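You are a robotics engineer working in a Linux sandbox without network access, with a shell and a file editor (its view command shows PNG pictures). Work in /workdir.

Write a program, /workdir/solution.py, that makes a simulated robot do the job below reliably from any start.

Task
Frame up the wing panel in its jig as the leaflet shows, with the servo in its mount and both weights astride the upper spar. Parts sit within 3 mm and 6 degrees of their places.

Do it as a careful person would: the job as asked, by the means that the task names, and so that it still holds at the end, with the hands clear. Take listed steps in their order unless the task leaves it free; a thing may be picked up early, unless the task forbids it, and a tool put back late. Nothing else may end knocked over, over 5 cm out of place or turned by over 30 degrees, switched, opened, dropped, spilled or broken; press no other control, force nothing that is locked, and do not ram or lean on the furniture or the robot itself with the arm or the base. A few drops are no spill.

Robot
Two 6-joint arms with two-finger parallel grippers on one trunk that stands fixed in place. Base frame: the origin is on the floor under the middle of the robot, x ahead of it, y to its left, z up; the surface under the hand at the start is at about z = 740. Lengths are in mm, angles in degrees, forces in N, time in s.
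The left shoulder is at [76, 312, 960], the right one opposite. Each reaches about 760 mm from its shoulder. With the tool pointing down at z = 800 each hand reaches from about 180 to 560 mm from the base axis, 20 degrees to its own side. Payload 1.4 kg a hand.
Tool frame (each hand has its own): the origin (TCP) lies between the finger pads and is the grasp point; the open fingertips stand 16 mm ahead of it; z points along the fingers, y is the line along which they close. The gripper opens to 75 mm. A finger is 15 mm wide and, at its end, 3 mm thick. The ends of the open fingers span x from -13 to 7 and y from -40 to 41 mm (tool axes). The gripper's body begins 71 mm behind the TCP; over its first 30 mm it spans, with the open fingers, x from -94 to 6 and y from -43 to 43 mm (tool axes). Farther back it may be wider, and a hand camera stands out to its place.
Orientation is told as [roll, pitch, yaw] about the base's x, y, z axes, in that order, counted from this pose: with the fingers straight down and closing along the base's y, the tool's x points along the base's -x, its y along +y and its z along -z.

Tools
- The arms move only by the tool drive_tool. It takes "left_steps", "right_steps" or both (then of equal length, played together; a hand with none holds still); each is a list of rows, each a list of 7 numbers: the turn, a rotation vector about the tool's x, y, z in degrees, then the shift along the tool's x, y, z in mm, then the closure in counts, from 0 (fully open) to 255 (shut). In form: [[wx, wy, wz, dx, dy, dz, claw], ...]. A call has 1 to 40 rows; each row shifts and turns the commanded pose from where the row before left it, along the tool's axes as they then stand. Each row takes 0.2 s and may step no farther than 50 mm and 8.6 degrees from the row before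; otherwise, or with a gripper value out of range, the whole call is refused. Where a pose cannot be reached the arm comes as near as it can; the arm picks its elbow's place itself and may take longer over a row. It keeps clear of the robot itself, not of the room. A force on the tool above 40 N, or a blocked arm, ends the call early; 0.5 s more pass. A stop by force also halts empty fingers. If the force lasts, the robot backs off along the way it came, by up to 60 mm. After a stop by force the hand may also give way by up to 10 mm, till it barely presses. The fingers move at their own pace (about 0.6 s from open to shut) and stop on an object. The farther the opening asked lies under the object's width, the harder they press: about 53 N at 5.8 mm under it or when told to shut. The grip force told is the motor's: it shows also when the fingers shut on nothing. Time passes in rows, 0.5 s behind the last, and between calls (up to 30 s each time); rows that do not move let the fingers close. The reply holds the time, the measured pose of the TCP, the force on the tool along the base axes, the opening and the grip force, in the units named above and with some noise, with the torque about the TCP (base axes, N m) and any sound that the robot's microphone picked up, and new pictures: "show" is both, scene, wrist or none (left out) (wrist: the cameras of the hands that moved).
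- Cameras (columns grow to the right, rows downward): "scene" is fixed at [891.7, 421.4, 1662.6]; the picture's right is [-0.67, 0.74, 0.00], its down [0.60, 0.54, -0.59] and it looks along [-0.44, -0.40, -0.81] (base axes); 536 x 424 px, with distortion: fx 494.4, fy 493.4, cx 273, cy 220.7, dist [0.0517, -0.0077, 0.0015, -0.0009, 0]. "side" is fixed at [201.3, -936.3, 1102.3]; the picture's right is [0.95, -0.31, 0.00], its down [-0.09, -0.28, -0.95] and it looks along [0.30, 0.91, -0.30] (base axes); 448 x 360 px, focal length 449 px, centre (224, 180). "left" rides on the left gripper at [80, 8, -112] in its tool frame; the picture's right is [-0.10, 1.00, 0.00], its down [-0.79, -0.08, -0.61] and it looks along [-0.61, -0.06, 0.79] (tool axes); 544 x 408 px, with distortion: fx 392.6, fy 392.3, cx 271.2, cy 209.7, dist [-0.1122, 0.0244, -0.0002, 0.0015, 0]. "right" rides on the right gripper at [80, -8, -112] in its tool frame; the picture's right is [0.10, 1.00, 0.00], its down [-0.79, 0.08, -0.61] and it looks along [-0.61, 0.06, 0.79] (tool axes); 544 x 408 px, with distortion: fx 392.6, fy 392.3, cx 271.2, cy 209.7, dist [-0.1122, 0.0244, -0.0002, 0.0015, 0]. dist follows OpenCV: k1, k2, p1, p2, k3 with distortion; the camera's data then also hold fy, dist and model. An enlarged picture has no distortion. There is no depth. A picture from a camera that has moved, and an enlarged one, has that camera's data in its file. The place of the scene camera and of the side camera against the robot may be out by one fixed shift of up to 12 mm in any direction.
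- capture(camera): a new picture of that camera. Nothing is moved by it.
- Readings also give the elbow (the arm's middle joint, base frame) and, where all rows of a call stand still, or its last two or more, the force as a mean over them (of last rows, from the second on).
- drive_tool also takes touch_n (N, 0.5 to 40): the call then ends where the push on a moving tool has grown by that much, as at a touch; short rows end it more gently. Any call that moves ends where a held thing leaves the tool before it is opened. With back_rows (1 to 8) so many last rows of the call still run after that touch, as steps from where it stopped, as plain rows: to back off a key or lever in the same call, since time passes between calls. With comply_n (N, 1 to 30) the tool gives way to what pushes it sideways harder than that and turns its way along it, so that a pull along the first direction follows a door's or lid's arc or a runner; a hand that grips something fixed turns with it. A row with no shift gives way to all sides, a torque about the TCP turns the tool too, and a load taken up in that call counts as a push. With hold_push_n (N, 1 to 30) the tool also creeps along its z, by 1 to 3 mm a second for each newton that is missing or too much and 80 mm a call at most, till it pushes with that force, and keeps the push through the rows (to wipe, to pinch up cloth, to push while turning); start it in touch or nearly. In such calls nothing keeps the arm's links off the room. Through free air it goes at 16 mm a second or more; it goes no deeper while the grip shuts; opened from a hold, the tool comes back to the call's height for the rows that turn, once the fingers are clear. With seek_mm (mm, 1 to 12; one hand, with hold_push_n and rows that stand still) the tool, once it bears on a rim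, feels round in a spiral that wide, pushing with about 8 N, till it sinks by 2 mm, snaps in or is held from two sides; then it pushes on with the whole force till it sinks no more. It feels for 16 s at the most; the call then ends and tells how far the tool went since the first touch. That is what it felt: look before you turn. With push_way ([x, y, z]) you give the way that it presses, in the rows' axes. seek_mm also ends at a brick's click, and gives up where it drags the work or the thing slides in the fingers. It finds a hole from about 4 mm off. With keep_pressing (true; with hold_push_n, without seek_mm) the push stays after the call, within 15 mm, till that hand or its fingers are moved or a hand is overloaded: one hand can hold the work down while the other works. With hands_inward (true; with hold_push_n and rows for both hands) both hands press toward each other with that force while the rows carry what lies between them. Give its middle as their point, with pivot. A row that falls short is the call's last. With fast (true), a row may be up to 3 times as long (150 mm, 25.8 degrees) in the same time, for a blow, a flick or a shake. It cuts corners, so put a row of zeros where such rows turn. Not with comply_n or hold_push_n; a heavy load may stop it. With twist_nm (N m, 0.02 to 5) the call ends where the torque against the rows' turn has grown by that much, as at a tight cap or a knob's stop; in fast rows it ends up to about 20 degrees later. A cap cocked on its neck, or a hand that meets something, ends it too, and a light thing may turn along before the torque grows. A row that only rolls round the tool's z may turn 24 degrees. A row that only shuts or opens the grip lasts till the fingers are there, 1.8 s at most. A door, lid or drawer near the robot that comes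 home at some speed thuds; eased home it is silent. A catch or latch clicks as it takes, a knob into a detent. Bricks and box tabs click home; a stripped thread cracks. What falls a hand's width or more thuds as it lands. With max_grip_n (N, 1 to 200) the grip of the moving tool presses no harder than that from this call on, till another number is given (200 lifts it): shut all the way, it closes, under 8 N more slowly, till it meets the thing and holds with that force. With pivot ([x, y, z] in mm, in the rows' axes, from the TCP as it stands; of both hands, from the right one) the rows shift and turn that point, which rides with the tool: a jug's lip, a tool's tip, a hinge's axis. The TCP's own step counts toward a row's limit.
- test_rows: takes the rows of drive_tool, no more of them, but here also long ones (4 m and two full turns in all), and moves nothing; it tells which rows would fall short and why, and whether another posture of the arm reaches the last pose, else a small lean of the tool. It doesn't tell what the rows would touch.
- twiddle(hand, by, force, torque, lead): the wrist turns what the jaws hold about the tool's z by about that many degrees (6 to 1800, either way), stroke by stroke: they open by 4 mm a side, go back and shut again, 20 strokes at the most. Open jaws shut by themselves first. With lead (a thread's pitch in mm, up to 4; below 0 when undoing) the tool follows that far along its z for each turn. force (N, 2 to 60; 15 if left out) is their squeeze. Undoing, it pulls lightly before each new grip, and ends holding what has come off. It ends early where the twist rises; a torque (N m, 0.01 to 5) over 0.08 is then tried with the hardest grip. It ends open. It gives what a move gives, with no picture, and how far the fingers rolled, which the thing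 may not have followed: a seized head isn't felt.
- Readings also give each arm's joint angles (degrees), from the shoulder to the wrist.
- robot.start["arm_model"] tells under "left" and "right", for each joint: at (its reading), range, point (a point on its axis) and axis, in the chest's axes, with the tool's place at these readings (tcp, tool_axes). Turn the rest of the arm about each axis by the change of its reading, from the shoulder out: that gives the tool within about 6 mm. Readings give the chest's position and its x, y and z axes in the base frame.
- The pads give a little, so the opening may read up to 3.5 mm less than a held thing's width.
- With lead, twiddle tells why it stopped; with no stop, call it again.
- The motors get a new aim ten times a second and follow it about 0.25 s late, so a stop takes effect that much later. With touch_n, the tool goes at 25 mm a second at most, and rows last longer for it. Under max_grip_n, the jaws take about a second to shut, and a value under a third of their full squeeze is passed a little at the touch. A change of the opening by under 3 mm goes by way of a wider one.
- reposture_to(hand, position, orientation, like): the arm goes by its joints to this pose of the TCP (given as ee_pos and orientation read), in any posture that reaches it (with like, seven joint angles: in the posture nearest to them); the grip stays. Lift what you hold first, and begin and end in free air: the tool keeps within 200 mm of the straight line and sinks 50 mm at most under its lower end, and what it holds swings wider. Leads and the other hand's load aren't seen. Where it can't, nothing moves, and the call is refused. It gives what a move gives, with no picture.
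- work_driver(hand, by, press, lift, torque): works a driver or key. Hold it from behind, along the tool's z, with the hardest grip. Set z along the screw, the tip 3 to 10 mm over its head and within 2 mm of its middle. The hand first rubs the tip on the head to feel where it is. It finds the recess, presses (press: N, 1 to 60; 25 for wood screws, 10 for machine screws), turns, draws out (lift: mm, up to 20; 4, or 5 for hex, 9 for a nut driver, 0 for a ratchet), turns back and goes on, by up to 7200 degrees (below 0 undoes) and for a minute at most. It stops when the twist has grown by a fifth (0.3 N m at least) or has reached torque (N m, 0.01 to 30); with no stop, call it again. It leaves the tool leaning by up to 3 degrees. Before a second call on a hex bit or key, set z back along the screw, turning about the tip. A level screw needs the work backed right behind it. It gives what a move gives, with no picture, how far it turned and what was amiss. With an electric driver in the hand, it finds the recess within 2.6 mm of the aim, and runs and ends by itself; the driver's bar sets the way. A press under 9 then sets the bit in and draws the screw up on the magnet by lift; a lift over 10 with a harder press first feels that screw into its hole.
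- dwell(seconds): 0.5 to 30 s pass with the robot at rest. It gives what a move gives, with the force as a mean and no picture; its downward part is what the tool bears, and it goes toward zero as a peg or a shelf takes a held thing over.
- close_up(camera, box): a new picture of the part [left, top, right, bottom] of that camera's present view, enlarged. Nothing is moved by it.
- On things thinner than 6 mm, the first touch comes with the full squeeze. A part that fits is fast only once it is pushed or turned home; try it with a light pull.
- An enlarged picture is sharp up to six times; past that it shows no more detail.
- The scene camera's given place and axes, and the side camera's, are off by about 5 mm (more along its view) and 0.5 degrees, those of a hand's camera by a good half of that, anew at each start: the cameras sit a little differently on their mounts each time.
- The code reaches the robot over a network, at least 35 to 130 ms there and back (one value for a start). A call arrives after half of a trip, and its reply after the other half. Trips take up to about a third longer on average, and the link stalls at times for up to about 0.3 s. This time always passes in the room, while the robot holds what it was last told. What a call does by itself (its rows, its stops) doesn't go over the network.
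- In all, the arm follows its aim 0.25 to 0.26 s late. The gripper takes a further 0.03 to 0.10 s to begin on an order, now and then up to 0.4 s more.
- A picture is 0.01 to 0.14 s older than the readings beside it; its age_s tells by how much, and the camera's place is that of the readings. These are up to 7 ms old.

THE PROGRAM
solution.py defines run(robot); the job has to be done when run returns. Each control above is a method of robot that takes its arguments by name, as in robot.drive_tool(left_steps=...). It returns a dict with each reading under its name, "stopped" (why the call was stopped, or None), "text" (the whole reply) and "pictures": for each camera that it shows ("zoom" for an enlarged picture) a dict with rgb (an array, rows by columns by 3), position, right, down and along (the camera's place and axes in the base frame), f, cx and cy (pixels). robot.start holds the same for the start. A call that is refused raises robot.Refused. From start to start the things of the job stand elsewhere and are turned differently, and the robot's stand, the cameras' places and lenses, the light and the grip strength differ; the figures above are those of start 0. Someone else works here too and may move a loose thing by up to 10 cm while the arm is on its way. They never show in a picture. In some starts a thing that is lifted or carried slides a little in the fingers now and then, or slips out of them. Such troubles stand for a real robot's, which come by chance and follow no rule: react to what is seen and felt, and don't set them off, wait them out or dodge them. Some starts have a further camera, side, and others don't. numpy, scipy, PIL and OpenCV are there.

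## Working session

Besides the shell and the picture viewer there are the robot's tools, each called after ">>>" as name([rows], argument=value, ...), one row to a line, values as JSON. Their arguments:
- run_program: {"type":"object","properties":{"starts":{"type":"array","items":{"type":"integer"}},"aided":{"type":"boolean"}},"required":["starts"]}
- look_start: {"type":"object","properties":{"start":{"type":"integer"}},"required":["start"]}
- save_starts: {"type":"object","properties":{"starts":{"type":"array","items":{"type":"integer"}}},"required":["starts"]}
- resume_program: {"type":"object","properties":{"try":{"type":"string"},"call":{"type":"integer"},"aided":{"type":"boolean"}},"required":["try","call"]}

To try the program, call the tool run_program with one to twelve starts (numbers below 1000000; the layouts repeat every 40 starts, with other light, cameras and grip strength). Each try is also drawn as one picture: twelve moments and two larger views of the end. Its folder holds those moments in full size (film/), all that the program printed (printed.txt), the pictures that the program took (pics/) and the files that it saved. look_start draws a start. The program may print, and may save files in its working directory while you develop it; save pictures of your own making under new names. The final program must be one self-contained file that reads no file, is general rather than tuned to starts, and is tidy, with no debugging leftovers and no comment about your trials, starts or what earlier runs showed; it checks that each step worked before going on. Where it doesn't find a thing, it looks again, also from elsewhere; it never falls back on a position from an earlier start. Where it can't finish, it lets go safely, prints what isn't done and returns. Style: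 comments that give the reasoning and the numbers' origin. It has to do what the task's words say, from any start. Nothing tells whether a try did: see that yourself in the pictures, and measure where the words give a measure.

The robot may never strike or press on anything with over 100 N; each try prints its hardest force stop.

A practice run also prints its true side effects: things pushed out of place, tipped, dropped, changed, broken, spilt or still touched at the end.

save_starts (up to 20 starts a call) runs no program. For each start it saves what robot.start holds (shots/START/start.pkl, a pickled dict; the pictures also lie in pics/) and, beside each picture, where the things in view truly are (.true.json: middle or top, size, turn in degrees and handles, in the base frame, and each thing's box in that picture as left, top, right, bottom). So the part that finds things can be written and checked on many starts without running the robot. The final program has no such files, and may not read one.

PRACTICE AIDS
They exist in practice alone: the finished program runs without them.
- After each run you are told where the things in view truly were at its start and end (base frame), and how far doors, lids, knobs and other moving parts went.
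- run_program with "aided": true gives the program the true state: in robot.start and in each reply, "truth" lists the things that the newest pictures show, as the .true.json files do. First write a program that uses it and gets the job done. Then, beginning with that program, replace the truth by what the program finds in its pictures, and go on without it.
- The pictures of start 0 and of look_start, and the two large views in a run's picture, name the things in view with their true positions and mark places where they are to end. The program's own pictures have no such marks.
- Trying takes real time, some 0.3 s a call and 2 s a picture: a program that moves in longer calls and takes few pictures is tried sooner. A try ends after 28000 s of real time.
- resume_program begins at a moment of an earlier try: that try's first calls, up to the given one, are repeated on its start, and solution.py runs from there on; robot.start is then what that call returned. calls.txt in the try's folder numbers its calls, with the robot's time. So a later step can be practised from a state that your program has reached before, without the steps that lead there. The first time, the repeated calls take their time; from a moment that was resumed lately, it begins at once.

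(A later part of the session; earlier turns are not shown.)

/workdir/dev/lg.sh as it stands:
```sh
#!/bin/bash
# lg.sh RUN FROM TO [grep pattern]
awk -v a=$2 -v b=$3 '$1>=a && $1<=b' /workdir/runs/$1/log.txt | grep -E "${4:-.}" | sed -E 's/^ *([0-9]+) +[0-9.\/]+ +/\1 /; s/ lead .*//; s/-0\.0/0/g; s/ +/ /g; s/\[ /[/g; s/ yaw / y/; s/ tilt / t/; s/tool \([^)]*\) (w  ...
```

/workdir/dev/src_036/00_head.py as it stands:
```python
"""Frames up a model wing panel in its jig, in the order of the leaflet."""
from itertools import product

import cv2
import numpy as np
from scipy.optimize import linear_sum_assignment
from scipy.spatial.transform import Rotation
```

View /workdir/pics/m.png

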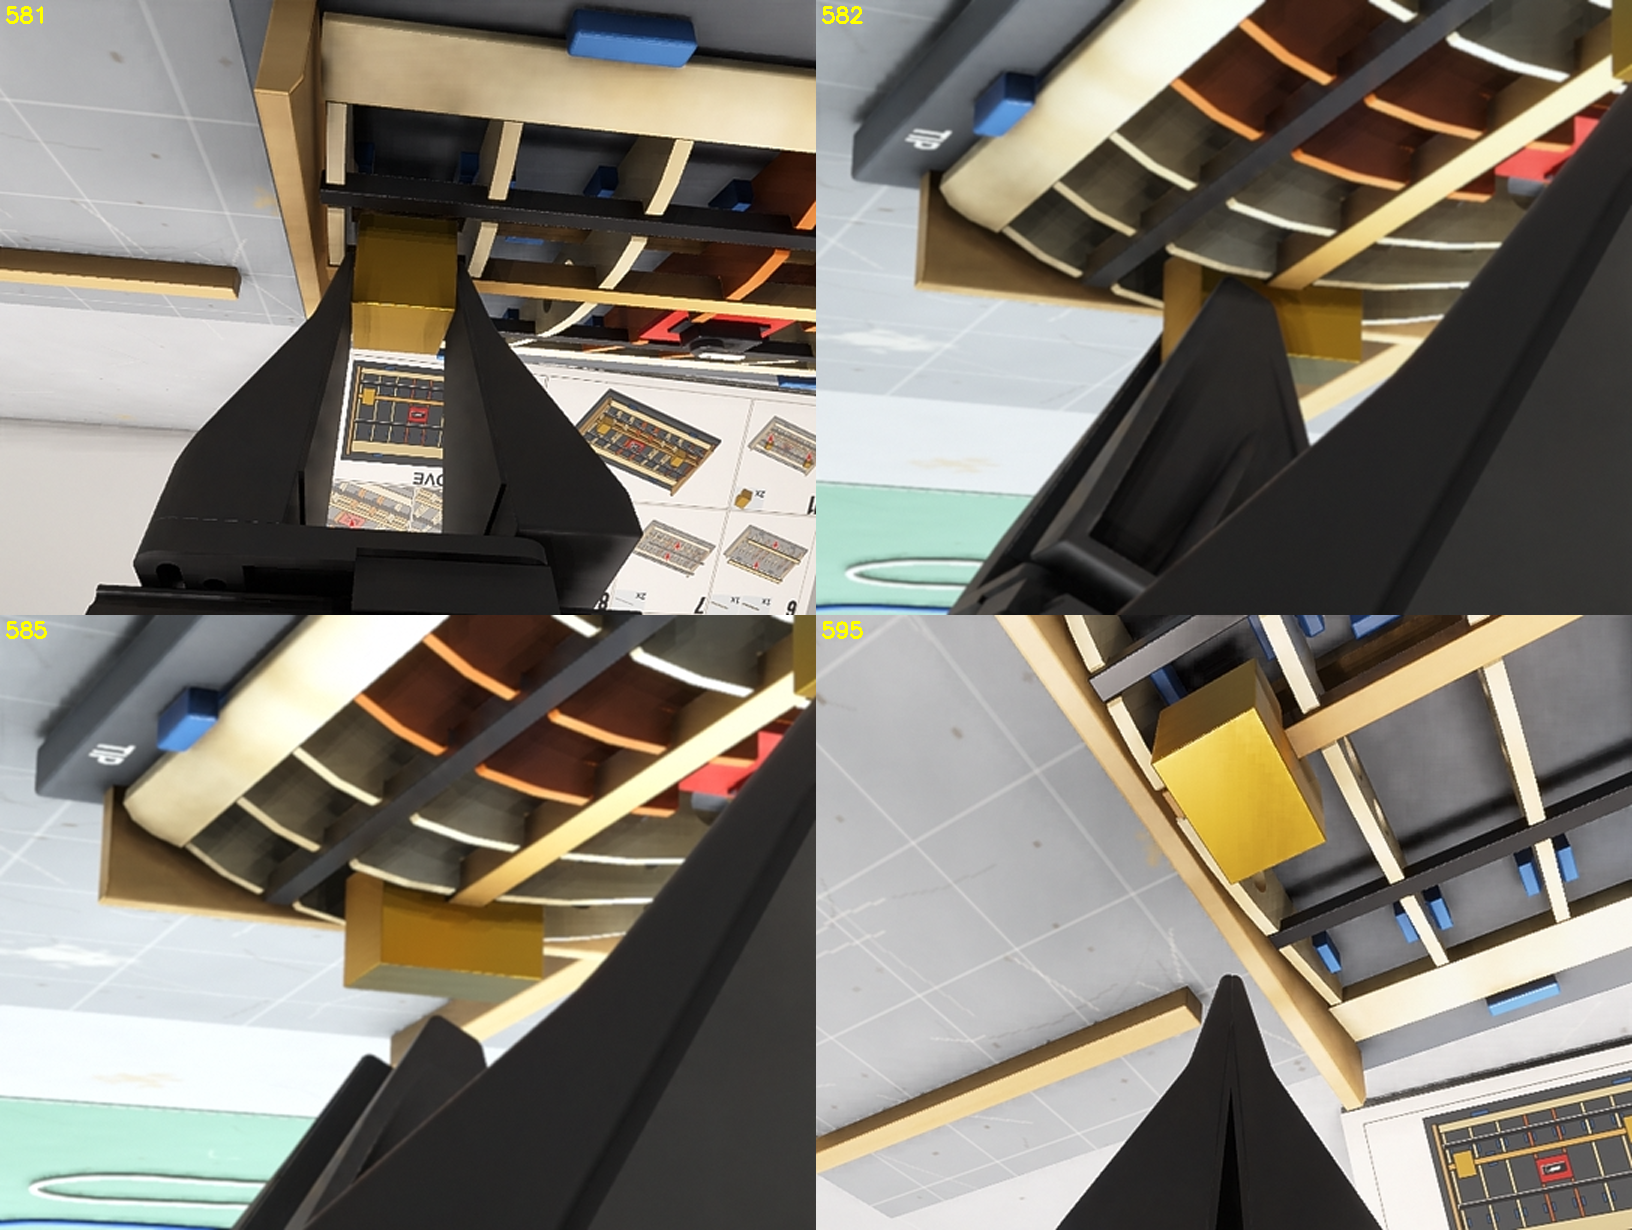

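```bash
cd /workdir; bash dev/lg.sh 039_start225 420 540 "identify|PLAN|FIND|PRINT|leads|test|locate|MAKE" | grep -v "can look at" | cut -c1-170; echo; bash dev/lg.sh 039_start218 338 830 "identify|PLAN|FIND|PRINT|leads|STEP|put ->|locate.*False" | cut -c1-175
```

```text
420 locate l spruce spar T 0.92 164 [150|153] (-26.1 -0.5 20.0|0.0 0.0 180.0) 
420 FIND
423 leads [('brass', [-41.0, -188.0], 76, 15), ('brass', [-11.0, -139.0], 905, 108), ('brass', [47.0, -187.0], 461, 72), ('brass', [66.0, -216.0], 94, 14), ('dark', [-139
425 leads [('brass', [-41.0, -188.0], 76, 15), ('brass', [-11.0, -139.0], 905, 108), ('brass', [47.0, -187.0], 461, 72), ('brass', [66.0, -216.0], 94, 14), ('dark', [-139
427 leads [('brass', [-41.0, -188.0], 76, 15), ('brass', [-11.0, -139.0], 905, 108), ('brass', [47.0, -187.0], 461, 72), ('brass', [66.0, -216.0], 94, 14), ('dark', [-139
430 test every row is in reach
432 test every row is in reach
435 identify mount margin T 1 10 0.93 92 (-193.8 260.7 -3.0|-180.0 -0.3 1.4) 
435 FIND
437 leads [('brass', [-41.0, -188.0], 76, 15), ('brass', [-11.0, -139.0], 905, 108), ('brass', [47.0, -187.0], 461, 72), ('brass', [66.0, -216.0], 94, 14), ('dark', [-139
439 leads [('brass', [-41.0, -188.0], 76, 15), ('brass', [-11.0, -139.0], 905, 108), ('brass', [47.0, -187.0], 461, 72), ('brass', [66.0, -216.0], 94, 14), ('dark', [-139
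442 leads [('brass', [-41.0, -188.0], 76, 15), ('brass', [-11.0, -139.0], 905, 108), ('brass', [47.0, -187.0], 461, 72), ('brass', [66.0, -216.0], 94, 14), ('dark', [-139
443 test every row is in reach
447 leads [('brass', [-41.0, -188.0], 76, 15), ('brass', [-11.0, -139.0], 905, 108), ('brass', [47.0, -187.0], 461, 72), ('brass', [66.0, -216.0], 94, 14), ('dark', [-139
451 leads [('brass', [-41.0, -188.0], 76, 15), ('brass', [-11.0, -139.0], 905, 108), ('brass', [47.0, -187.0], 461, 72), ('brass', [66.0, -216.0], 94, 14), ('dark', [-139
453 identify servo margin False 1 2 0.00 0 None 
455 identify servo margin False 2 5 0.00 0 None 
458 identify servo margin False 3 5 0.00 0 None 
461 identify servo margin False 4 10 0.00 0 None 
462 test every row is in reach
466 leads [('brass', [-41.0, -188.0], 76, 15), ('brass', [-11.0, -139.0], 905, 108), ('brass', [47.0, -187.0], 461, 72), ('brass', [66.0, -216.0], 94, 14), ('dark', [-139
468 leads [('brass', [-41.0, -188.0], 76, 15), ('brass', [-11.0, -139.0], 905, 108), ('brass', [47.0, -187.0], 461, 72), ('brass', [66.0, -216.0], 94, 14), ('dark', [-139
470 leads [('brass', [-41.0, -188.0], 76, 15), ('brass', [-11.0, -139.0], 905, 108), ('brass', [47.0, -187.0], 461, 72), ('brass', [66.0, -216.0], 94, 14), ('dark', [-139
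472 leads [('brass', [-41.0, -188.0], 76, 15), ('brass', [-11.0, -139.0], 905, 108), ('brass', [47.0, -187.0], 461, 72), ('brass', [66.0, -216.0], 94, 14), ('dark', [-139
475 identify servo margin False 1 10 0.75 119 (-132.0 208.4 -14.0|-0.2 -0.1 -177.9) 
479 test every row is in reach
481 identify servo margin T 2 18 0.81 122 (-132.2 208.8 -13.9|0.2 0.2 -177.5) 
481 FIND
483 identify weight margin False 1 10 0.80 99 (10.7 459.9 -15.8|-24.4 6.5 42.4) 
485 identify weight margin T 2 19 1.00 126 (15.1 461.1 -16.9|-30.3 8.3 41.2) 
485 FIND
486 test every row is in reach
489 identify weight margin False 1 9 0.00 0 None 
490 test every row is in reach
492 identify weight margin T 2 19 1.00 132 (-84.9 461.4 -16.4|1.4 10.1 97.7) 
492 PLAN none mount (-193.8 260.7 -3.0|-180.0 -0.3 1.4)
492 MAKE_ROOM
492 PRINT no hand can grip the mount as it seems to lie
493 test every row is in reach
494 FIND
497 leads [('red', [-194.0, 259.0], 946, 42)]
499 leads [('red', [-183.0, 258.0], 386, 42)]
500 test every row is in reach
503 identify mount margin T 1 10 0.96 97 (-194.8 259.9 -2.9|179.9 -0.4 1.6) 
503 PLAN none mount (-194.8 259.9 -2.9|179.9 -0.4 1.6)
503 MAKE_ROOM
503 PRINT no hand can grip the mount as it seems to lie
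504 FIND
506 leads [('red', [-193.0, 259.0], 940, 42)]
508 leads [('red', [-182.0, 258.0], 343, 42)]
509 test every row is in reach
512 identify mount margin T 1 10 0.82 103 (-194.4 260.2 -13.9|0.1 -0.3 2.0) 
512 PLAN mount left tip [8.3 0. 5.6] from (-184.9 260.5 7.7|0.1 9.7 2.0) to (-140.4 -15.0 7.6|0.0 10.0 0.0) cost 9.1 final False open 58 58
513 test every row is in reach
515 test every row is in reach
517 locate l mount False 0.00 0 [-0|-0] (-194.4 260.2 -13.9|0.1 -0.3 2.0) 
518 test every row is in reach
520 locate l mount False 0.00 0 [-0|-0] (-194.4 260.2 -13.9|0.1 -0.3 2.0) 
525 PRINT the left arm cannot reach [-133. -14. 58.]
526 PRINT the left arm cannot reach [-133. -14. 64.]
528 test every row is in reach
530 test every row is in reach
533 FIND
534 test left hand would fall short: row 5, 6, 7, 8, 9, 10, 11, 12, 13, 14, 15 (row 5: the arm would meet the robot's body; short by 11.0 mm and 0.0 degrees; another post
534 PRINT the left arm would come too near the robot itself
535 test left hand would fall short: row 3, 4, 5, 6, 7, 8, 23, 24, 25, 26, 27 (row 3: the arm would meet the robot's body; short by 14.0 mm and 0.0 degrees; another postu
535 PRINT the left arm would come too near the robot itself
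536 PRINT the left arm stopped short: out of reach
537 PRINT the left arm stopped short: out of reach

338 STEP 15 servo mount pics 156
338 FIND
341 leads [('brass', [-197.0, 349.0], 1582, 52), ('brass', [-77.0, 391.0], 1547, 61), ('brass', [120.0, -187.0], 194, 33), ('brass', [107.0, -150.0], 157, 22), ('dark', [-232.
343 identify mount margin T 1 8 0.90 218 (-163.0 -9.9 -13.9|-0.2 -0.1 55.2) 
343 FIND
350 identify servo margin False 1 3 0.00 0 None 
356 identify servo margin False 2 7 0.00 0 None 
360 identify servo margin False 3 9 0.00 0 None 
366 identify servo margin False 4 11 0.00 0 None 
368 leads [('brass', [-197.0, 349.0], 1582, 52), ('brass', [-77.0, 391.0], 1547, 61), ('brass', [120.0, -187.0], 194, 33), ('brass', [107.0, -150.0], 157, 22), ('dark', [-17.0
372 identify servo margin False 1 3 0.00 0 None 
378 identify servo margin False 2 5 0.00 0 None 
384 identify servo margin False 3 6 0.00 0 None 
390 identify servo margin False 4 8 0.00 0 None 
394 identify servo margin False 1 0 0.00 0 None 
396 identify servo margin False 2 2 0.00 0 None 
399 identify servo margin False 3 2 0.00 0 None 
402 identify servo margin False 4 2 0.00 0 None 
408 leads [('brass', [-197.0, 349.0], 1582, 52), ('brass', [-77.0, 391.0], 1547, 61), ('brass', [120.0, -187.0], 194, 33), ('brass', [107.0, -150.0], 157, 22), ('dark', [-17.0
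413 leads [('brass', [-197.0, 349.0], 1582, 52), ('brass', [-77.0, 391.0], 1547, 61), ('brass', [120.0, -187.0], 194, 33), ('brass', [107.0, -150.0], 157, 22), ('dark', [-17.0
415 leads [('brass', [-197.0, 349.0], 1582, 52), ('brass', [-77.0, 391.0], 1547, 61), ('brass', [120.0, -187.0], 194, 33), ('brass', [107.0, -150.0], 157, 22), ('dark', [-17.0
419 leads [('brass', [-197.0, 349.0], 1582, 52), ('brass', [-77.0, 391.0], 1547, 61), ('brass', [120.0, -187.0], 194, 33), ('brass', [107.0, -150.0], 157, 22), ('dark', [-17.0
422 leads [('brass', [-197.0, 349.0], 1582, 52), ('brass', [-77.0, 391.0], 1547, 61), ('brass', [120.0, -187.0], 194, 33), ('brass', [107.0, -150.0], 157, 22), ('dark', [-17.0
424 leads [('brass', [-197.0, 349.0], 1582, 52), ('brass', [-77.0, 391.0], 1547, 61), ('brass', [120.0, -187.0], 194, 33), ('brass', [107.0, -150.0], 157, 22), ('dark', [-17.0
426 leads [('brass', [-197.0, 349.0], 1582, 52), ('brass', [-77.0, 391.0], 1547, 61), ('brass', [120.0, -187.0], 194, 33), ('brass', [107.0, -150.0], 157, 22), ('dark', [-17.0
432 leads [('brass', [-197.0, 349.0], 1582, 52), ('brass', [-77.0, 391.0], 1547, 61), ('brass', [120.0, -187.0], 194, 33), ('brass', [107.0, -150.0], 157, 22), ('dark', [-17.0
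438 leads [('brass', [-197.0, 349.0], 1582, 52), ('brass', [-77.0, 391.0], 1547, 61), ('brass', [120.0, -187.0], 194, 33), ('brass', [107.0, -150.0], 157, 22), ('dark', [-17.0
440 leads [('brass', [-197.0, 349.0], 1582, 52), ('brass', [-77.0, 391.0], 1547, 61), ('brass', [120.0, -187.0], 194, 33), ('brass', [107.0, -150.0], 157, 22), ('dark', [-17.0
444 leads [('brass', [-197.0, 349.0], 1582, 52), ('brass', [-77.0, 391.0], 1547, 61), ('brass', [120.0, -187.0], 194, 33), ('brass', [107.0, -150.0], 157, 22), ('dark', [-17.0
446 leads [('brass', [-197.0, 349.0], 1582, 52), ('brass', [-77.0, 391.0], 1547, 61), ('brass', [120.0, -187.0], 194, 33), ('brass', [107.0, -150.0], 157, 22), ('dark', [-17.0
448 leads [('brass', [-197.0, 349.0], 1582, 52), ('brass', [-77.0, 391.0], 1547, 61), ('brass', [120.0, -187.0], 194, 33), ('brass', [107.0, -150.0], 157, 22), ('dark', [-17.0
450 leads [('brass', [-197.0, 349.0], 1582, 52), ('brass', [-77.0, 391.0], 1547, 61), ('brass', [120.0, -187.0], 194, 33), ('brass', [107.0, -150.0], 157, 22), ('dark', [-17.0
455 leads [('brass', [-197.0, 349.0], 1582, 52), ('brass', [-77.0, 391.0], 1547, 61), ('brass', [120.0, -187.0], 194, 33), ('brass', [107.0, -150.0], 157, 22), ('dark', [-17.0
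459 leads [('brass', [-197.0, 349.0], 1582, 52), ('brass', [-77.0, 391.0], 1547, 61), ('brass', [120.0, -187.0], 194, 33), ('brass', [107.0, -150.0], 157, 22), ('dark', [-17.0
461 leads [('brass', [-197.0, 349.0], 1582, 52), ('brass', [-77.0, 391.0], 1547, 61), ('brass', [120.0, -187.0], 194, 33), ('brass', [107.0, -150.0], 157, 22), ('dark', [-17.0
465 leads [('brass', [-197.0, 349.0], 1582, 52), ('brass', [-77.0, 391.0], 1547, 61), ('brass', [120.0, -187.0], 194, 33), ('brass', [107.0, -150.0], 157, 22), ('dark', [-17.0
467 leads [('brass', [-197.0, 349.0], 1582, 52), ('brass', [-77.0, 391.0], 1547, 61), ('brass', [120.0, -187.0], 194, 33), ('brass', [107.0, -150.0], 157, 22), ('dark', [-17.0
469 identify servo margin False 1 0 0.00 0 None 
471 identify servo margin False 2 0 0.00 0 None 
474 identify servo margin False 1 0 0.00 0 None 
477 identify servo margin False 2 0 0.00 0 None 
482 identify servo margin False 1 0 0.00 0 None 
484 identify servo margin False 2 0 0.00 0 None 
489 identify servo margin False 1 0 0.00 0 None 
492 identify servo margin False 2 0 0.00 0 None 
494 identify servo margin False 1 0 0.00 0 None 
496 identify servo margin False 2 0 0.00 0 None 
498 identify servo margin False 1 0 0.00 0 None 
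500 identify servo margin False 2 0 0.00 0 None 
502 identify servo margin False 1 0 0.00 0 None 
504 identify servo margin False 2 0 0.00 0 None 
506 identify servo margin False 1 0 0.00 0 None 
508 identify servo margin False 2 0 0.00 0 None 
510 identify servo margin False 1 0 0.00 0 None 
512 identify servo margin False 2 0 0.00 0 None 
517 identify servo margin False 1 2 0.00 0 None 
519 identify servo margin False 2 3 0.00 0 None 
522 identify servo margin False 3 3 0.00 0 None 
525 identify servo margin False 4 7 0.00 0 None 
527 leads [('brass', [-197.0, 349.0], 1582, 52), ('brass', [-77.0, 391.0], 1547, 61), ('brass', [120.0, -187.0], 194, 33), ('brass', [107.0, -150.0], 157, 22), ('brass', [-196
529 leads [('brass', [-197.0, 349.0], 1582, 52), ('brass', [-77.0, 391.0], 1547, 61), ('brass', [120.0, -187.0], 194, 33), ('brass', [107.0, -150.0], 157, 22), ('brass', [-196
531 leads [('brass', [-197.0, 349.0], 1582, 52), ('brass', [-77.0, 391.0], 1547, 61), ('brass', [120.0, -187.0], 194, 33), ('brass', [107.0, -150.0], 157, 22), ('brass', [-196
536 identify servo margin False 1 0 0.00 0 None 
542 identify servo margin False 2 0 0.00 0 None 
544 leads [('brass', [-197.0, 349.0], 1582, 52), ('brass', [-77.0, 391.0], 1547, 61), ('brass', [120.0, -187.0], 194, 33), ('brass', [107.0, -150.0], 157, 22), ('brass', [-196
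548 leads [('brass', [-197.0, 349.0], 1582, 52), ('brass', [-77.0, 391.0], 1547, 61), ('brass', [120.0, -187.0], 194, 33), ('brass', [107.0, -150.0], 157, 22), ('brass', [-196
551 leads [('brass', [-197.0, 349.0], 1582, 52), ('brass', [-77.0, 391.0], 1547, 61), ('brass', [120.0, -187.0], 194, 33), ('brass', [107.0, -150.0], 157, 22), ('brass', [-196
556 identify servo margin False 1 0 0.00 0 None 
558 identify servo margin False 2 7 0.00 0 None 
561 identify servo margin False 3 7 0.00 0 None 
564 identify servo margin False 4 7 0.00 0 None 
567 leads [('brass', [-197.0, 349.0], 1582, 52), ('brass', [-77.0, 391.0], 1547, 61), ('brass', [120.0, -187.0], 194, 33), ('brass', [107.0, -150.0], 157, 22), ('brass', [-196
573 identify servo margin T 1 6 0.85 147 (-219.5 95.1 -19.9|137.4 89.9 -32.2) 
573 FIND
578 identify weight margin T 1 8 0.99 164 (-62.7 296.9 -13.9|0.0 0.2 53.7) 
578 FIND
580 identify weight margin False 1 0 0.00 0 None 
582 identify weight margin False 2 0 0.00 0 None 
584 identify weight margin False 1 0 0.00 0 None 
586 identify weight margin False 2 0 0.00 0 None 
589 identify weight margin T 1 10 0.94 146 (-199.2 343.3 -14.0|-4.7 4.2 132.9) 
589 PLAN mount right tip [0. 0.5 6.1] from (-155.9 -14.9 5.3|-0.1 -29.8 145.3) to (5.0 -27.8 29.2|0.0 -30.0 90.0) cost 9.3 final T open 48 37
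616 put -> T
618 STEP 16 servo pics 277
618 PLAN servo left tip [-0.7 -0. 17.2] from (-232.4 92.7 -3.7|-0.1 19.9 10.3) to (-150.0 104.7 8.3|0.0 20.0 -90.0) cost 6.2 final False open 48 48
625 locate l servo False 0.00 0 [-0|-0] (-219.5 95.1 -19.9|137.4 89.9 -32.2) 
628 locate l servo False 0.00 0 [-0|-0] (-219.5 95.1 -19.9|137.4 89.9 -32.2) 
643 put -> T
650 PLAN servo left tip [-1.3 -0. 13.8] from (-147.0 115.1 4.6|0.1 -40.1 -90.5) to (-150.0 86.8 4.6|0.0 -40.0 -90.0) cost 4.8 final False open 48 48
681 put -> T
684 PLAN servo left tip [-1.3 -0. 13.8] from (-149.0 87.3 4.6|0.2 -40.3 -89.8) to (-150.0 56.8 4.6|0.0 -40.0 -90.0) cost 4.9 final False open 48 48
713 put -> T
720 PLAN servo left tip [-1.3 -0. 13.8] from (-148.5 52.1 4.6|0.1 -40.0 -91.1) to (-150.0 -93.2 4.6|0.0 -40.0 -90.0) cost 5.2 final False open 48 48
754 put -> T
757 PLAN servo right tip [-1. 0. 14.2] from (-150.5 -99.4 7.6|-0.2 29.9 90.2) to (-150.0 -27.7 12.3|0 -43.0 90.0) cost 7.4 final False open 48 48
781 put -> T
788 PLAN servo right tip [0. 0.4 18.6] from (-149.5 -19.0 20.4|0.0 14.8 0.3) to (5.0 -21.3 40.1|0.0 15.0 -90.0) cost 5.7 final T open 28 28
815 put -> T
817 STEP 17 weight by the root pics 332
817 PLAN weight left tip [-0. -0.5 12. ] from (-65.6 299.2 13.6|-0.2 -10.0 -36.2) to (-25.0 98.7 45.5|0.0 -10.0 -90.0) cost 0.8 final T open 52 52
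```

```bash
cd /workdir && wc -l src/* && cat src/00_head.py src/10_geometry.py src/35_kinds.py
```

```text
    10 src/00_head.py
    94 src/10_geometry.py
   431 src/20_vision.py
   112 src/30_models.py
   121 src/35_kinds.py
   146 src/40_chain.py
   299 src/50_arm.py
   345 src/60_cell.py
   310 src/65_finding.py
   204 src/70_planning.py
   168 src/80_handling.py
   194 src/90_job.py
  2434 total
"""Frames up a model wing panel in its jig, in the order of the leaflet."""
from contextlib import suppress
from itertools import product

import cv2
import numpy as np
from scipy.optimize import linear_sum_assignment
from scipy.spatial.transform import Rotation


# ======================================================================================
# Poses.  A pose is a 4x4 matrix in mm; a twist is (turn vector in rad, shift in mm).
# ======================================================================================

DEG = np.pi / 180
UP = np.array([0., 0., 1.])
TOOL_DOWN = np.diag([-1., 1., -1.])      # the tool's axes at orientation [0, 0, 0]


def pose(R=None, p=(0, 0, 0)):
    T = np.eye(4)
    if R is not None:
        T[:3, :3] = R
    T[:3, 3] = p
    return T


def at(x=0., y=0., z=0., roll=0., pitch=0., yaw=0.):
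    return pose(Rotation.from_euler('xyz', [roll, pitch, yaw], degrees=True).as_matrix(), (x, y, z))


def inv(T):
    return pose(T[:3, :3].T, -T[:3, :3].T @ T[:3, 3])


def apply(T, points):
    return np.asarray(points, float) @ T[:3, :3].T + T[:3, 3]


def turn(vector):
    return cv2.Rodrigues(np.asarray(vector, float))[0]


def turn_vector(R):
    return Rotation.from_matrix(R).as_rotvec()


def from_twist(t):
    return pose(turn(t[:3]), t[3:])


def to_twist(T):
    return np.r_[turn_vector(T[:3, :3]), T[:3, 3]]


def cross_matrix(v):
    return np.array([[0, -v[2], v[1]], [v[2], 0, -v[0]], [-v[1], v[0], 0]])


def adjoint(T):
    """Carries a twist from the frame T into the frame that T is given in."""
    A = np.zeros((6, 6))
    A[:3, :3] = A[3:, 3:] = T[:3, :3]
    A[3:, :3] = cross_matrix(T[:3, 3]) @ T[:3, :3]
    return A


def spread(degrees, mm):
    """Covariance of a twist from its standard deviations (one number, or one per axis)."""
    return np.diag(np.r_[np.ones(3) * degrees * DEG, np.ones(3) * mm] ** 2)


def carried(T, cov):
    A = adjoint(T)
    return A @ cov @ A.T


def shifted(T, by):
    return pose(T[:3, :3], T[:3, 3] + by)


def swung(T, point, vector):
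    """The pose turned about a point by a turn vector."""
    return at(*point) @ pose(turn(vector)) @ at(*-point) @ T


def heading(T):
    return np.degrees(np.arctan2(T[1, 0], T[0, 0]))


def tilt(T):
    return np.degrees(np.arccos(np.clip(T[2, 2], -1, 1)))


def long_axis(points):
    """The level direction in which points spread most."""
    return np.r_[np.linalg.svd(points[:, :2] - points[:, :2].mean(0), full_matrices=False)[2][0], 0]


def gap(A, B):
    """Distance (mm) and angle (degrees) between two poses."""
    t = to_twist(inv(A) @ B)
    return np.linalg.norm(t[3:]), np.degrees(np.linalg.norm(t[:3]))


# ======================================================================================
# The kinds of parts: how each may be gripped, and how it may lie.
# ======================================================================================

class Grasp:
    """The tool's pose in a part's frame, the width between the pads, and how second-rate it is."""

    def __init__(self, tool, width, cost):
        self.tool, self.width, self.cost = tool, width, cost

    def fits(self, opening):
        """The pads give, so the opening may read up to 3.5 mm too little."""
        return max(self.width - 4, 2) < opening < self.width + 2


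def pinches(point, axis, width, cost, leans=range(-45, 46, 15), beyond=0.):
    """Grasps that close on a point along one of the part's axes, with the fingertips so far beyond it."""
    across = at(*point) @ dict(x=at(yaw=90), y=at(), z=at(roll=90))[axis]
    return [Grasp(across @ at(yaw=flip) @ at(pitch=lean) @ pose(TOOL_DOWN) @ at(z=beyond) @ inv(FINGERTIP),
                  width, cost + (min(abs(lean), 45) / 30) ** 2 * .6) for flip in (0, 180) for lean in leans]


class Kind:
    """hue: the name of its colour test.  reversible: it fits either way round.  kg: what the arm has to bear."""

    def __init__(self, name, solid, hue, grasps, reversible=False, kg=0., rounding=0., gloss=0.):
        self.name, self.solid, self.hue, self.reversible, self.kg = name, solid, hue, reversible, kg
        self.grasps, solid.rounding, solid.gloss = sorted(grasps, key=lambda grasp: grasp.cost), rounding, gloss
        low, high = solid.corners.min(0), solid.corners.max(0)
        self.size, self.middle = high - low, (high + low) / 2
        self.corners = box(*zip(low, high), 'unknown').corners
        self.outline, self.surface = box(*zip(low, high), 'unknown').edge_points(20), solid.edge_points(self.size.max() / 150 + 1)
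        self.guided = self.corners[:4]     # the points that meet the guides

    def differ(self, A, B, mm, degrees):
        """Whether two poses of such a part are further apart than this."""
        return (np.linalg.norm(apply(A, self.middle) - apply(B, self.middle)) > mm
                or min(gap(A @ at(yaw=yaw), B)[1] for yaw in {0, 180 * self.reversible}) > degrees)


class Rib(Kind):
    LYING = spread([2.5, .2, .5], [1.5, .5, .2])     # its play in a pair of clips
    SEATED = spread([2, .1, .3], [.5, .3, .15])      # and over the lower spar
    ASKEW = spread([6, 3, 2], [3, 2, 3])             # how far off it may be if it has not gone in
    GUESSED, GUESSES = spread(5, 4), 10              # how far off a guess from its outline is, and how many to try
    WEIGHTS = 1., .7                                 # how much a miss in x and y matters as it goes in
    SWING = 1.5                                      # degrees that move its far end across its guide
    RESTS = at(), at(roll=90), at(roll=-90)
    SKEW = .2                                        # degrees by which it may lie askew between the pads

    def __init__(self, paint):
        # Held ahead of its middle, the nose is in the camera's view.  Beside a fence the fingers must stay
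        # high on its chamfer, or the outer one drags the rib over as it leaves.
        grasps = [grasp for x, far in ((-28, 0), (-12, .3)) for z in (14, 17, 23)
                  for grasp in pinches((x, 0, z), 'y', 4, far + ((z - 14) / 7) ** 2, range(-45, 16, 15))]
        super().__init__(paint + ' rib', rib_solid(paint), 'wood', grasps)
        self.guided = np.array([(-43., 0, 0), (55, 0, 0)])


class Strip(Kind):
    LYING = spread([.1, .5, .5], [1.5, 1.5, .3])
    SEATED = spread([.05, .5, .15], [.5, .6, .2])
    ASKEW = spread([1.2, 6, 1], 3)
    GUESSED, GUESSES = spread([.5, 2, 1.5], [3, 8, 1]), 6
    WEIGHTS = 1., .8
    SWING = .7
    RESTS = at(),
    SKEW = .5

    def __init__(self, name, outline, paint, shoulder, reversible=False):
        """shoulder: the height under which the pads must get on both sides, or the strip is squeezed out."""
        width, grasps = np.ptp(np.array(outline)[:, 0]), []
        for y, low, lean in product((-95, -57, -19, 19, 57, 95), (-4.5, -2, .1, 1.2, 3), range(-45, 46, 15)):
            z = low + 6.5 * abs(np.sin(lean * DEG))      # low is the height of the fingers' lower corner
            bite = shoulder - (low + z) / 2
            if bite > 1:                   # the fingers go down between two ribs
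                grasps += pinches((0, y, z), 'x', width, (y / 65) ** 2 + 5 / bite ** 2 + .15 * (z + 2), [lean])
        super().__init__(name, prism(outline, 1, -HALF_SPAN, HALF_SPAN, paint), 'dark' if paint == 'black' else 'wood',
                         grasps, reversible)


class Block(Kind):
    LYING = spread(1.5, 1.)
    SEATED = spread([.7, .7, 2], [.7, 1.2, .3])
    ASKEW = spread(6, 3.5)
    GUESSED, GUESSES = spread(6, 1.5), 10
    WEIGHTS = 1., 1.
    SWING = 3.
    RESTS = at(), at(pitch=90), at(pitch=-90), at(roll=90), at(roll=-90), at(roll=180)
    SKEW = 1.


def block_pinches(width, axis, points, beyonds):
    """Grasps from all round at (point, cost) pairs and (depth, cost) pairs; those in between serve in tight spots."""
    return [grasp for (point, cost), (beyond, more), odd in product(points, beyonds, (0, 1))
            for grasp in pinches(point, axis, width, cost + more + odd, range(5 * odd - 180, 180, 10), beyond)]


BALSA_RIB, BROWN_RIB, ORANGE_RIB = Rib('balsa'), Rib('brown'), Rib('orange')
SPRUCE_SPAR = Strip('spruce spar', [(-4, 0), (4, 0), (4, 8), (-4, 8)], 'spruce', 8, reversible=True)
CARBON_SPAR = Strip('carbon spar', [(-3, 0), (3, 0), (3, 6), (-3, 6)], 'black', 6, reversible=True)
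LEADING_EDGE = Strip('leading edge', [(-4, 0), (6, 0), (6, 12.6), (0, 10.2), (-4, 7.2), (-6, 3.5)], 'balsa', 3.5)
TRAILING_EDGE = Strip('trailing edge', [(-13, 0), (13, 0), (13, 1.8), (-13, 7.8)], 'balsa', 1.8)
# Grasps off the middle, and those from top to bottom, serve for a part that leans on the mat's edge or has fallen over.
MOUNT = Block('mount', mount_solid(), 'red', reversible=True, gloss=.45, grasps=(
    block_pinches(32, 'x', [((0, 0, 7), 0), ((0, -10, 7), 1.5), ((0, 10, 7), 1.5)], [(4, 0), (1, .7)])
    + block_pinches(42, 'y', [((0, 0, 9.5), 1), ((-9, 0, 9.5), 2.5), ((9, 0, 9.5), 2.5)], [(4, 0)])))
# In its mount the servo can only be held above its tabs.
SERVO = Block('servo', servo_solid(), 'dark', rounding=.3, gloss=.45, grasps=(
    [grasp for beyond, cost in ((9, 0), (3, .5), (1.5, 1.5)) for grasp in pinches((0, 0, 20), 'x', 12, cost, beyond=beyond)]
    + block_pinches(12, 'x', [((0, 0, 12), .5)], [(3, 0)])
    + block_pinches(32, 'y', [((0, 0, 16), 1), ((-4, 0, 16), 2), ((4, 0, 16), 2)], [(3.5, 0), (1.5, 3)])
    + block_pinches(26.8, 'z', [((0, -2, 13.4), 3)], [(2, 0)])))
WEIGHT = Block('weight', weight_solid(), 'brass', reversible=True, kg=.19, rounding=.25, gloss=.45, grasps=(
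    block_pinches(36, 'x', [((0, 0, 15), 0)], [(3, 0), (-3, 1.5)])
    + block_pinches(26, 'y', [((0, 0, 18), .3), ((-8, 0, 18), 2), ((8, 0, 18), 2)], [(4, 0)])
    + block_pinches(26, 'z', [((-11, 0, 13), 3), ((11, 0, 13), 3)], [(3, 0), (-3, 1.5)])))
KIT = {BALSA_RIB: 5, BROWN_RIB: 2, ORANGE_RIB: 2, SPRUCE_SPAR: 2, CARBON_SPAR: 2, LEADING_EDGE: 1, TRAILING_EDGE: 1,
       MOUNT: 1, SERVO: 1, WEIGHT: 2}
```

```bash
cd /workdir && cat src/70_planning.py
```

```text
# ======================================================================================
# Planning: which hand grips where, and where a part is set down in between if it must be.
# ======================================================================================

class Place:
    """A pose for a part.

    rise: how far over it the part is lined up, 3 mm clear of what guides it in.
    tipped: the pose that the part drops into from here, if it is let go on an edge.
    snug: it is a close fit in both x and y, without a chamfer.
    aside: how far off sideways the part may seem.  Guides hold a part that is down between them to 1 mm,
    so only one that can slide along them needs a margin on the allowed 3 mm.
    """

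    def __init__(self, T, rise, guided=True, tipped=None, snug=False, aside=3.):
        self.T, self.rise, self.guided, self.tipped, self.snug, self.aside = T, rise, guided, tipped, snug, aside

    def ways(self, kind):
        other = Place(self.T @ at(yaw=180), self.rise, self.guided, snug=self.snug, aside=self.aside)
        return [self] + [other] * kind.reversible

    def near(self, thing, aside, above):
        """Whether the part is within so many mm of here, and turned by two thirds of the allowed 6 degrees at most."""
        kind, T = thing.kind, thing.where()
        for way in self.ways(kind):
            misses = apply(T, kind.corners) - apply(way.T, kind.corners)
            if (np.linalg.norm(misses.mean(0)[:2]) < aside and abs(misses[:, 2].mean()) < above
                    and abs(misses[:, 2]).max() < above + .9 and gap(T, way.T)[1] < 4):
                return True
        return False

    def holds(self, thing):
        return self.near(thing, self.aside if self.guided else 2, 1.6)

    def still_holds(self, thing):
        """For a second look at a part that was in; two looks differ by up to 0.5 mm."""
        return self.near(thing, self.aside + .5, 2.)

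    def has_caught(self, thing):
        """Whether a held part is so far between its guides that it will drop home, should the fingers be in the way."""
        return self.near(thing, 3, np.clip(self.rise - 6, 1.6, 4))


class Station:
    """What it costs each hand to take or leave a part with each grasp at one place."""

    def __init__(self, relief, kind, place):
        self.relief, self.kind, self.place, self.T = relief, kind, place, place.T
        self.rooms, self.eases = {}, {}

    def upright(self, grasp):
        """Whether the tool comes enough from above, and closes about level."""
        _, closing, pointing = self.T[2, :3] @ grasp.tool[:3, :3]
        return pointing < -np.cos(50 * DEG) and abs(closing) < np.sin(38 * DEG)

    def room(self, grasp):
        """The cost of the fingers' nearness to other things, and by how much they can open."""
        if grasp not in self.rooms:
            tool = self.T @ grasp.tool

            def clear(spare, margin, height=-.1):
                points = FINGER_POINTS + np.sign(FINGER_POINTS) * (0, (grasp.width + spare) / 2, 0)
                return self.relief.clearance(apply(tool, points), margin) > height

            self.rooms[grasp] = np.inf, 0.
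            if clear(-.6, 0) and self.relief.clearance(apply(tool, BODY_POINTS), 10) > 3:
                cost = 4 * (not clear(.6, 0, .9)) + 1.5 * (not clear(0, 1.5, .9)) + 1.5 * (not clear(0, 2.5, 2.9))
                self.rooms[grasp] = cost, next((spare for spare in (16, 12, 8, 5) if clear(spare, 1.5)), 4)
        return self.rooms[grasp]

    def taking(self, grasp):
        cost, spare = self.room(grasp)
        return cost + (16 - spare) / 5 + 6 * (spare < 8)

    def leaving(self, grasp):
        cost, spare = self.room(grasp)
        drop = 0 if self.place.tipped is None else gap(self.T, self.place.tipped)[1]
        return cost + max(10 - spare, 0) / 2 + drop / 10

    def ease(self, arm, grasp):
        """The cost of nearness to the arm's limits, there and at the height of travel."""
        if (arm, grasp) not in self.eases:
            tool = self.T @ grasp.tool
            ease = arm.ease(tool)
            if ease > 1:
                ease = min(ease, arm.ease(shifted(tool, UP * (SAFE_Z + 10 - min(self.T[2, 3], 20)))) + 3)
            self.eases[arm, grasp] = 12 / (ease + 1) if ease > 1 else np.inf
        return self.eases[arm, grasp]


class Move:
    """One hand takes a part with one grasp from one station to another."""

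    def __init__(self, cost=np.inf, arm=None, grasp=None, start=None, end=None):
        self.cost, self.arm, self.grasp = cost, arm, grasp
        if grasp is not None:
            self.origin, self.place = start.place, end.place
            self.opening = grasp.width + max(start.room(grasp)[1], 8)
            self.parting = grasp.width + max(end.room(grasp)[1], 5)


class Planner(Finder):
    def __init__(self, robot):
        super().__init__(robot)
        self.tried = []                    # the moves of the present step

    def doubt(self, start, arm, grasp):
        """If the part is back where a move began, that move has failed, and those like it may fail too."""
        return sum(2 + 2 * (move.arm is arm) for move in self.tried
                   if gap(move.origin.T, start.T)[0] < 8 and gap(move.grasp.tool, grasp.tool)[1] < 20)

    def direct(self, start, ends, limit=np.inf):
        """The cheapest move under a limit from a station to any of some others."""
        best = Move(limit)
        for grasp, end in product(filter(start.upright, start.kind.grasps), ends):
            if grasp.cost < best.cost and end.upright(grasp) and grasp.cost + start.taking(grasp) < best.cost:
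                for arm in self.arms:
                    cost = grasp.cost + self.doubt(start, arm, grasp) + start.taking(grasp) + start.ease(arm, grasp)
                    cost += end.leaving(grasp) if cost < best.cost else np.inf
                    cost += end.ease(arm, grasp) if cost < best.cost else np.inf
                    if cost < best.cost:
                        best = Move(cost, arm, grasp, start, end)
        return best

    def toward(self, start, ends, stops):
        """The first move toward any of the ends: direct if that is easy, else by way of a stop."""
        best = self.direct(start, ends)
        cheapest = best.cost
        for stop in stops:
            if cheapest < 12:
                break
            first = self.direct(start, [stop], cheapest - 4)
            if first.grasp is not None:
                onward = self.direct(stop, ends, cheapest - 3 - first.cost)
                if onward.grasp is not None:
                    best, cheapest = first, first.cost + onward.cost + 3
        return best

    def free(self, places, berth, thing):
        others = [other for other in self.things if other.T is not None and other is not thing]
        points = np.vstack([apply(other.T, [*other.kind.outline, other.kind.middle]) for other in others])
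        return [place for place in places if np.linalg.norm((points - place.T[:3, 3])[:, :2], axis=1).min() > berth]

    def on_mat(self, thing, rests, tips=()):
        """Places for a block on the free mat in front of the jig, on each of its rests, and tipped by some angles."""
        kind, own = thing.kind, thing.T[1, 3]
        spots = self.free([Place(at(-150, y, MAT_Z), 0) for y in range(-165, 350, 30)], 55, thing)
        spots = dict.fromkeys(min(spots, key=lambda spot: abs(spot.T[1, 3] - y))
                              for y in (-15, -105, own / 2, own) if spots)

        def standing(spot, yaw, turned):
            turned = turned @ at(*-kind.middle)
            return spot.T @ at(z=-apply(turned, kind.solid.corners)[:, 2].min(), yaw=yaw) @ turned

        places = []
        for spot, yaw, rest in product(spots, (0, 180, 90, -90, 45, -45, 135, -135), rests):
            flat, (long, wide, high) = standing(spot, yaw, rest), abs(rest[:3, :3]) @ kind.size
            places.append(Place(flat, 7, False))
            for tip, (roll, pitch, base) in product(tips, ((1, 0, wide), (0, 1, long))):
                if abs(tip) * DEG < .8 * np.arctan2(base, high):       # so that it falls back, not over
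                    places.append(Place(standing(spot, yaw, at(roll=roll * tip, pitch=pitch * tip) @ rest), 7, False, flat))
        return places

    def stopovers(self, thing):
        """Free places where a part can stand upright between two grasps."""
        kind = thing.kind
        if isinstance(kind, Block):
            return self.on_mat(thing, kind.RESTS[:1])
        if isinstance(kind, Rib):
            slots = [at(0, y, 0) for y in SLOTS[1:-1]] + [at(RACK_X, y, MAT_Z) for y in RACK_SLOTS[:4]]
            ribs = [other.T for other in self.things if isinstance(other.kind, Rib) and other.T is not None]
            return [Place(T, 11) for T in slots if all(gap(T, other)[0] > 20 for other in ribs)]
        lanes = [Place(at(LANE_X, y, LANE_Z, yaw=yaw), 6, False) for y in LANES[1:5] for yaw in (90, -90)]
        # The ribs' crowns are level behind the notch, or across it for a wide strip.
        crowns = [Place(at(SPAR_X + 11 * (kind.size[0] < 20), y, rib_height(SPAR_X), yaw=yaw), 6, False)
                  for y in (0, -38, -76, -114) for yaw in (0, 180)]
        return self.free(lanes, 15, thing) + crowns * all(t.placed for t in self.things if isinstance(t.kind, Rib))

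    def plan(self, thing, place):
        """The next move toward a place; it has no grasp if there is none."""
        kind, reliefs = thing.kind, {}

        def stations(places):
            for place in places:
                spot = tuple(place.T[:2, 3].round(-1))
                reliefs[spot] = reliefs.get(spot) or self.relief(spot, thing)
                yield Station(reliefs[spot], kind, place)

        def stops(places):
            return stations(place for place in places if not place.near(thing, 10, 5))

        start, = stations([Place(thing.T, 11, isinstance(kind, Rib))])
        best = self.toward(start, list(stations(place.ways(kind))), stops(self.stopovers(thing)))
        if isinstance(kind, Block):
            # Else it is stood up, or at least moved to where it is easier to grip.  One move turns it by
            # 75 degrees at most, so it may be let go tipped and drop the rest of the way.
            lying = max(kind.RESTS, key=lambda rest: rest[2, :3] @ thing.T[2, :3])
            for rests in kind.RESTS[:1], kind.RESTS[1:5] if tilt(lying) > 135 else [], [lying]:
                if best.grasp is None:
                    ends = list(stops(self.on_mat(thing, rests, (17, -17, 34, -34))))
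                    best = self.toward(start, ends, stops(self.on_mat(thing, [lying]) if tilt(lying) > 45 else []))
        return best
```

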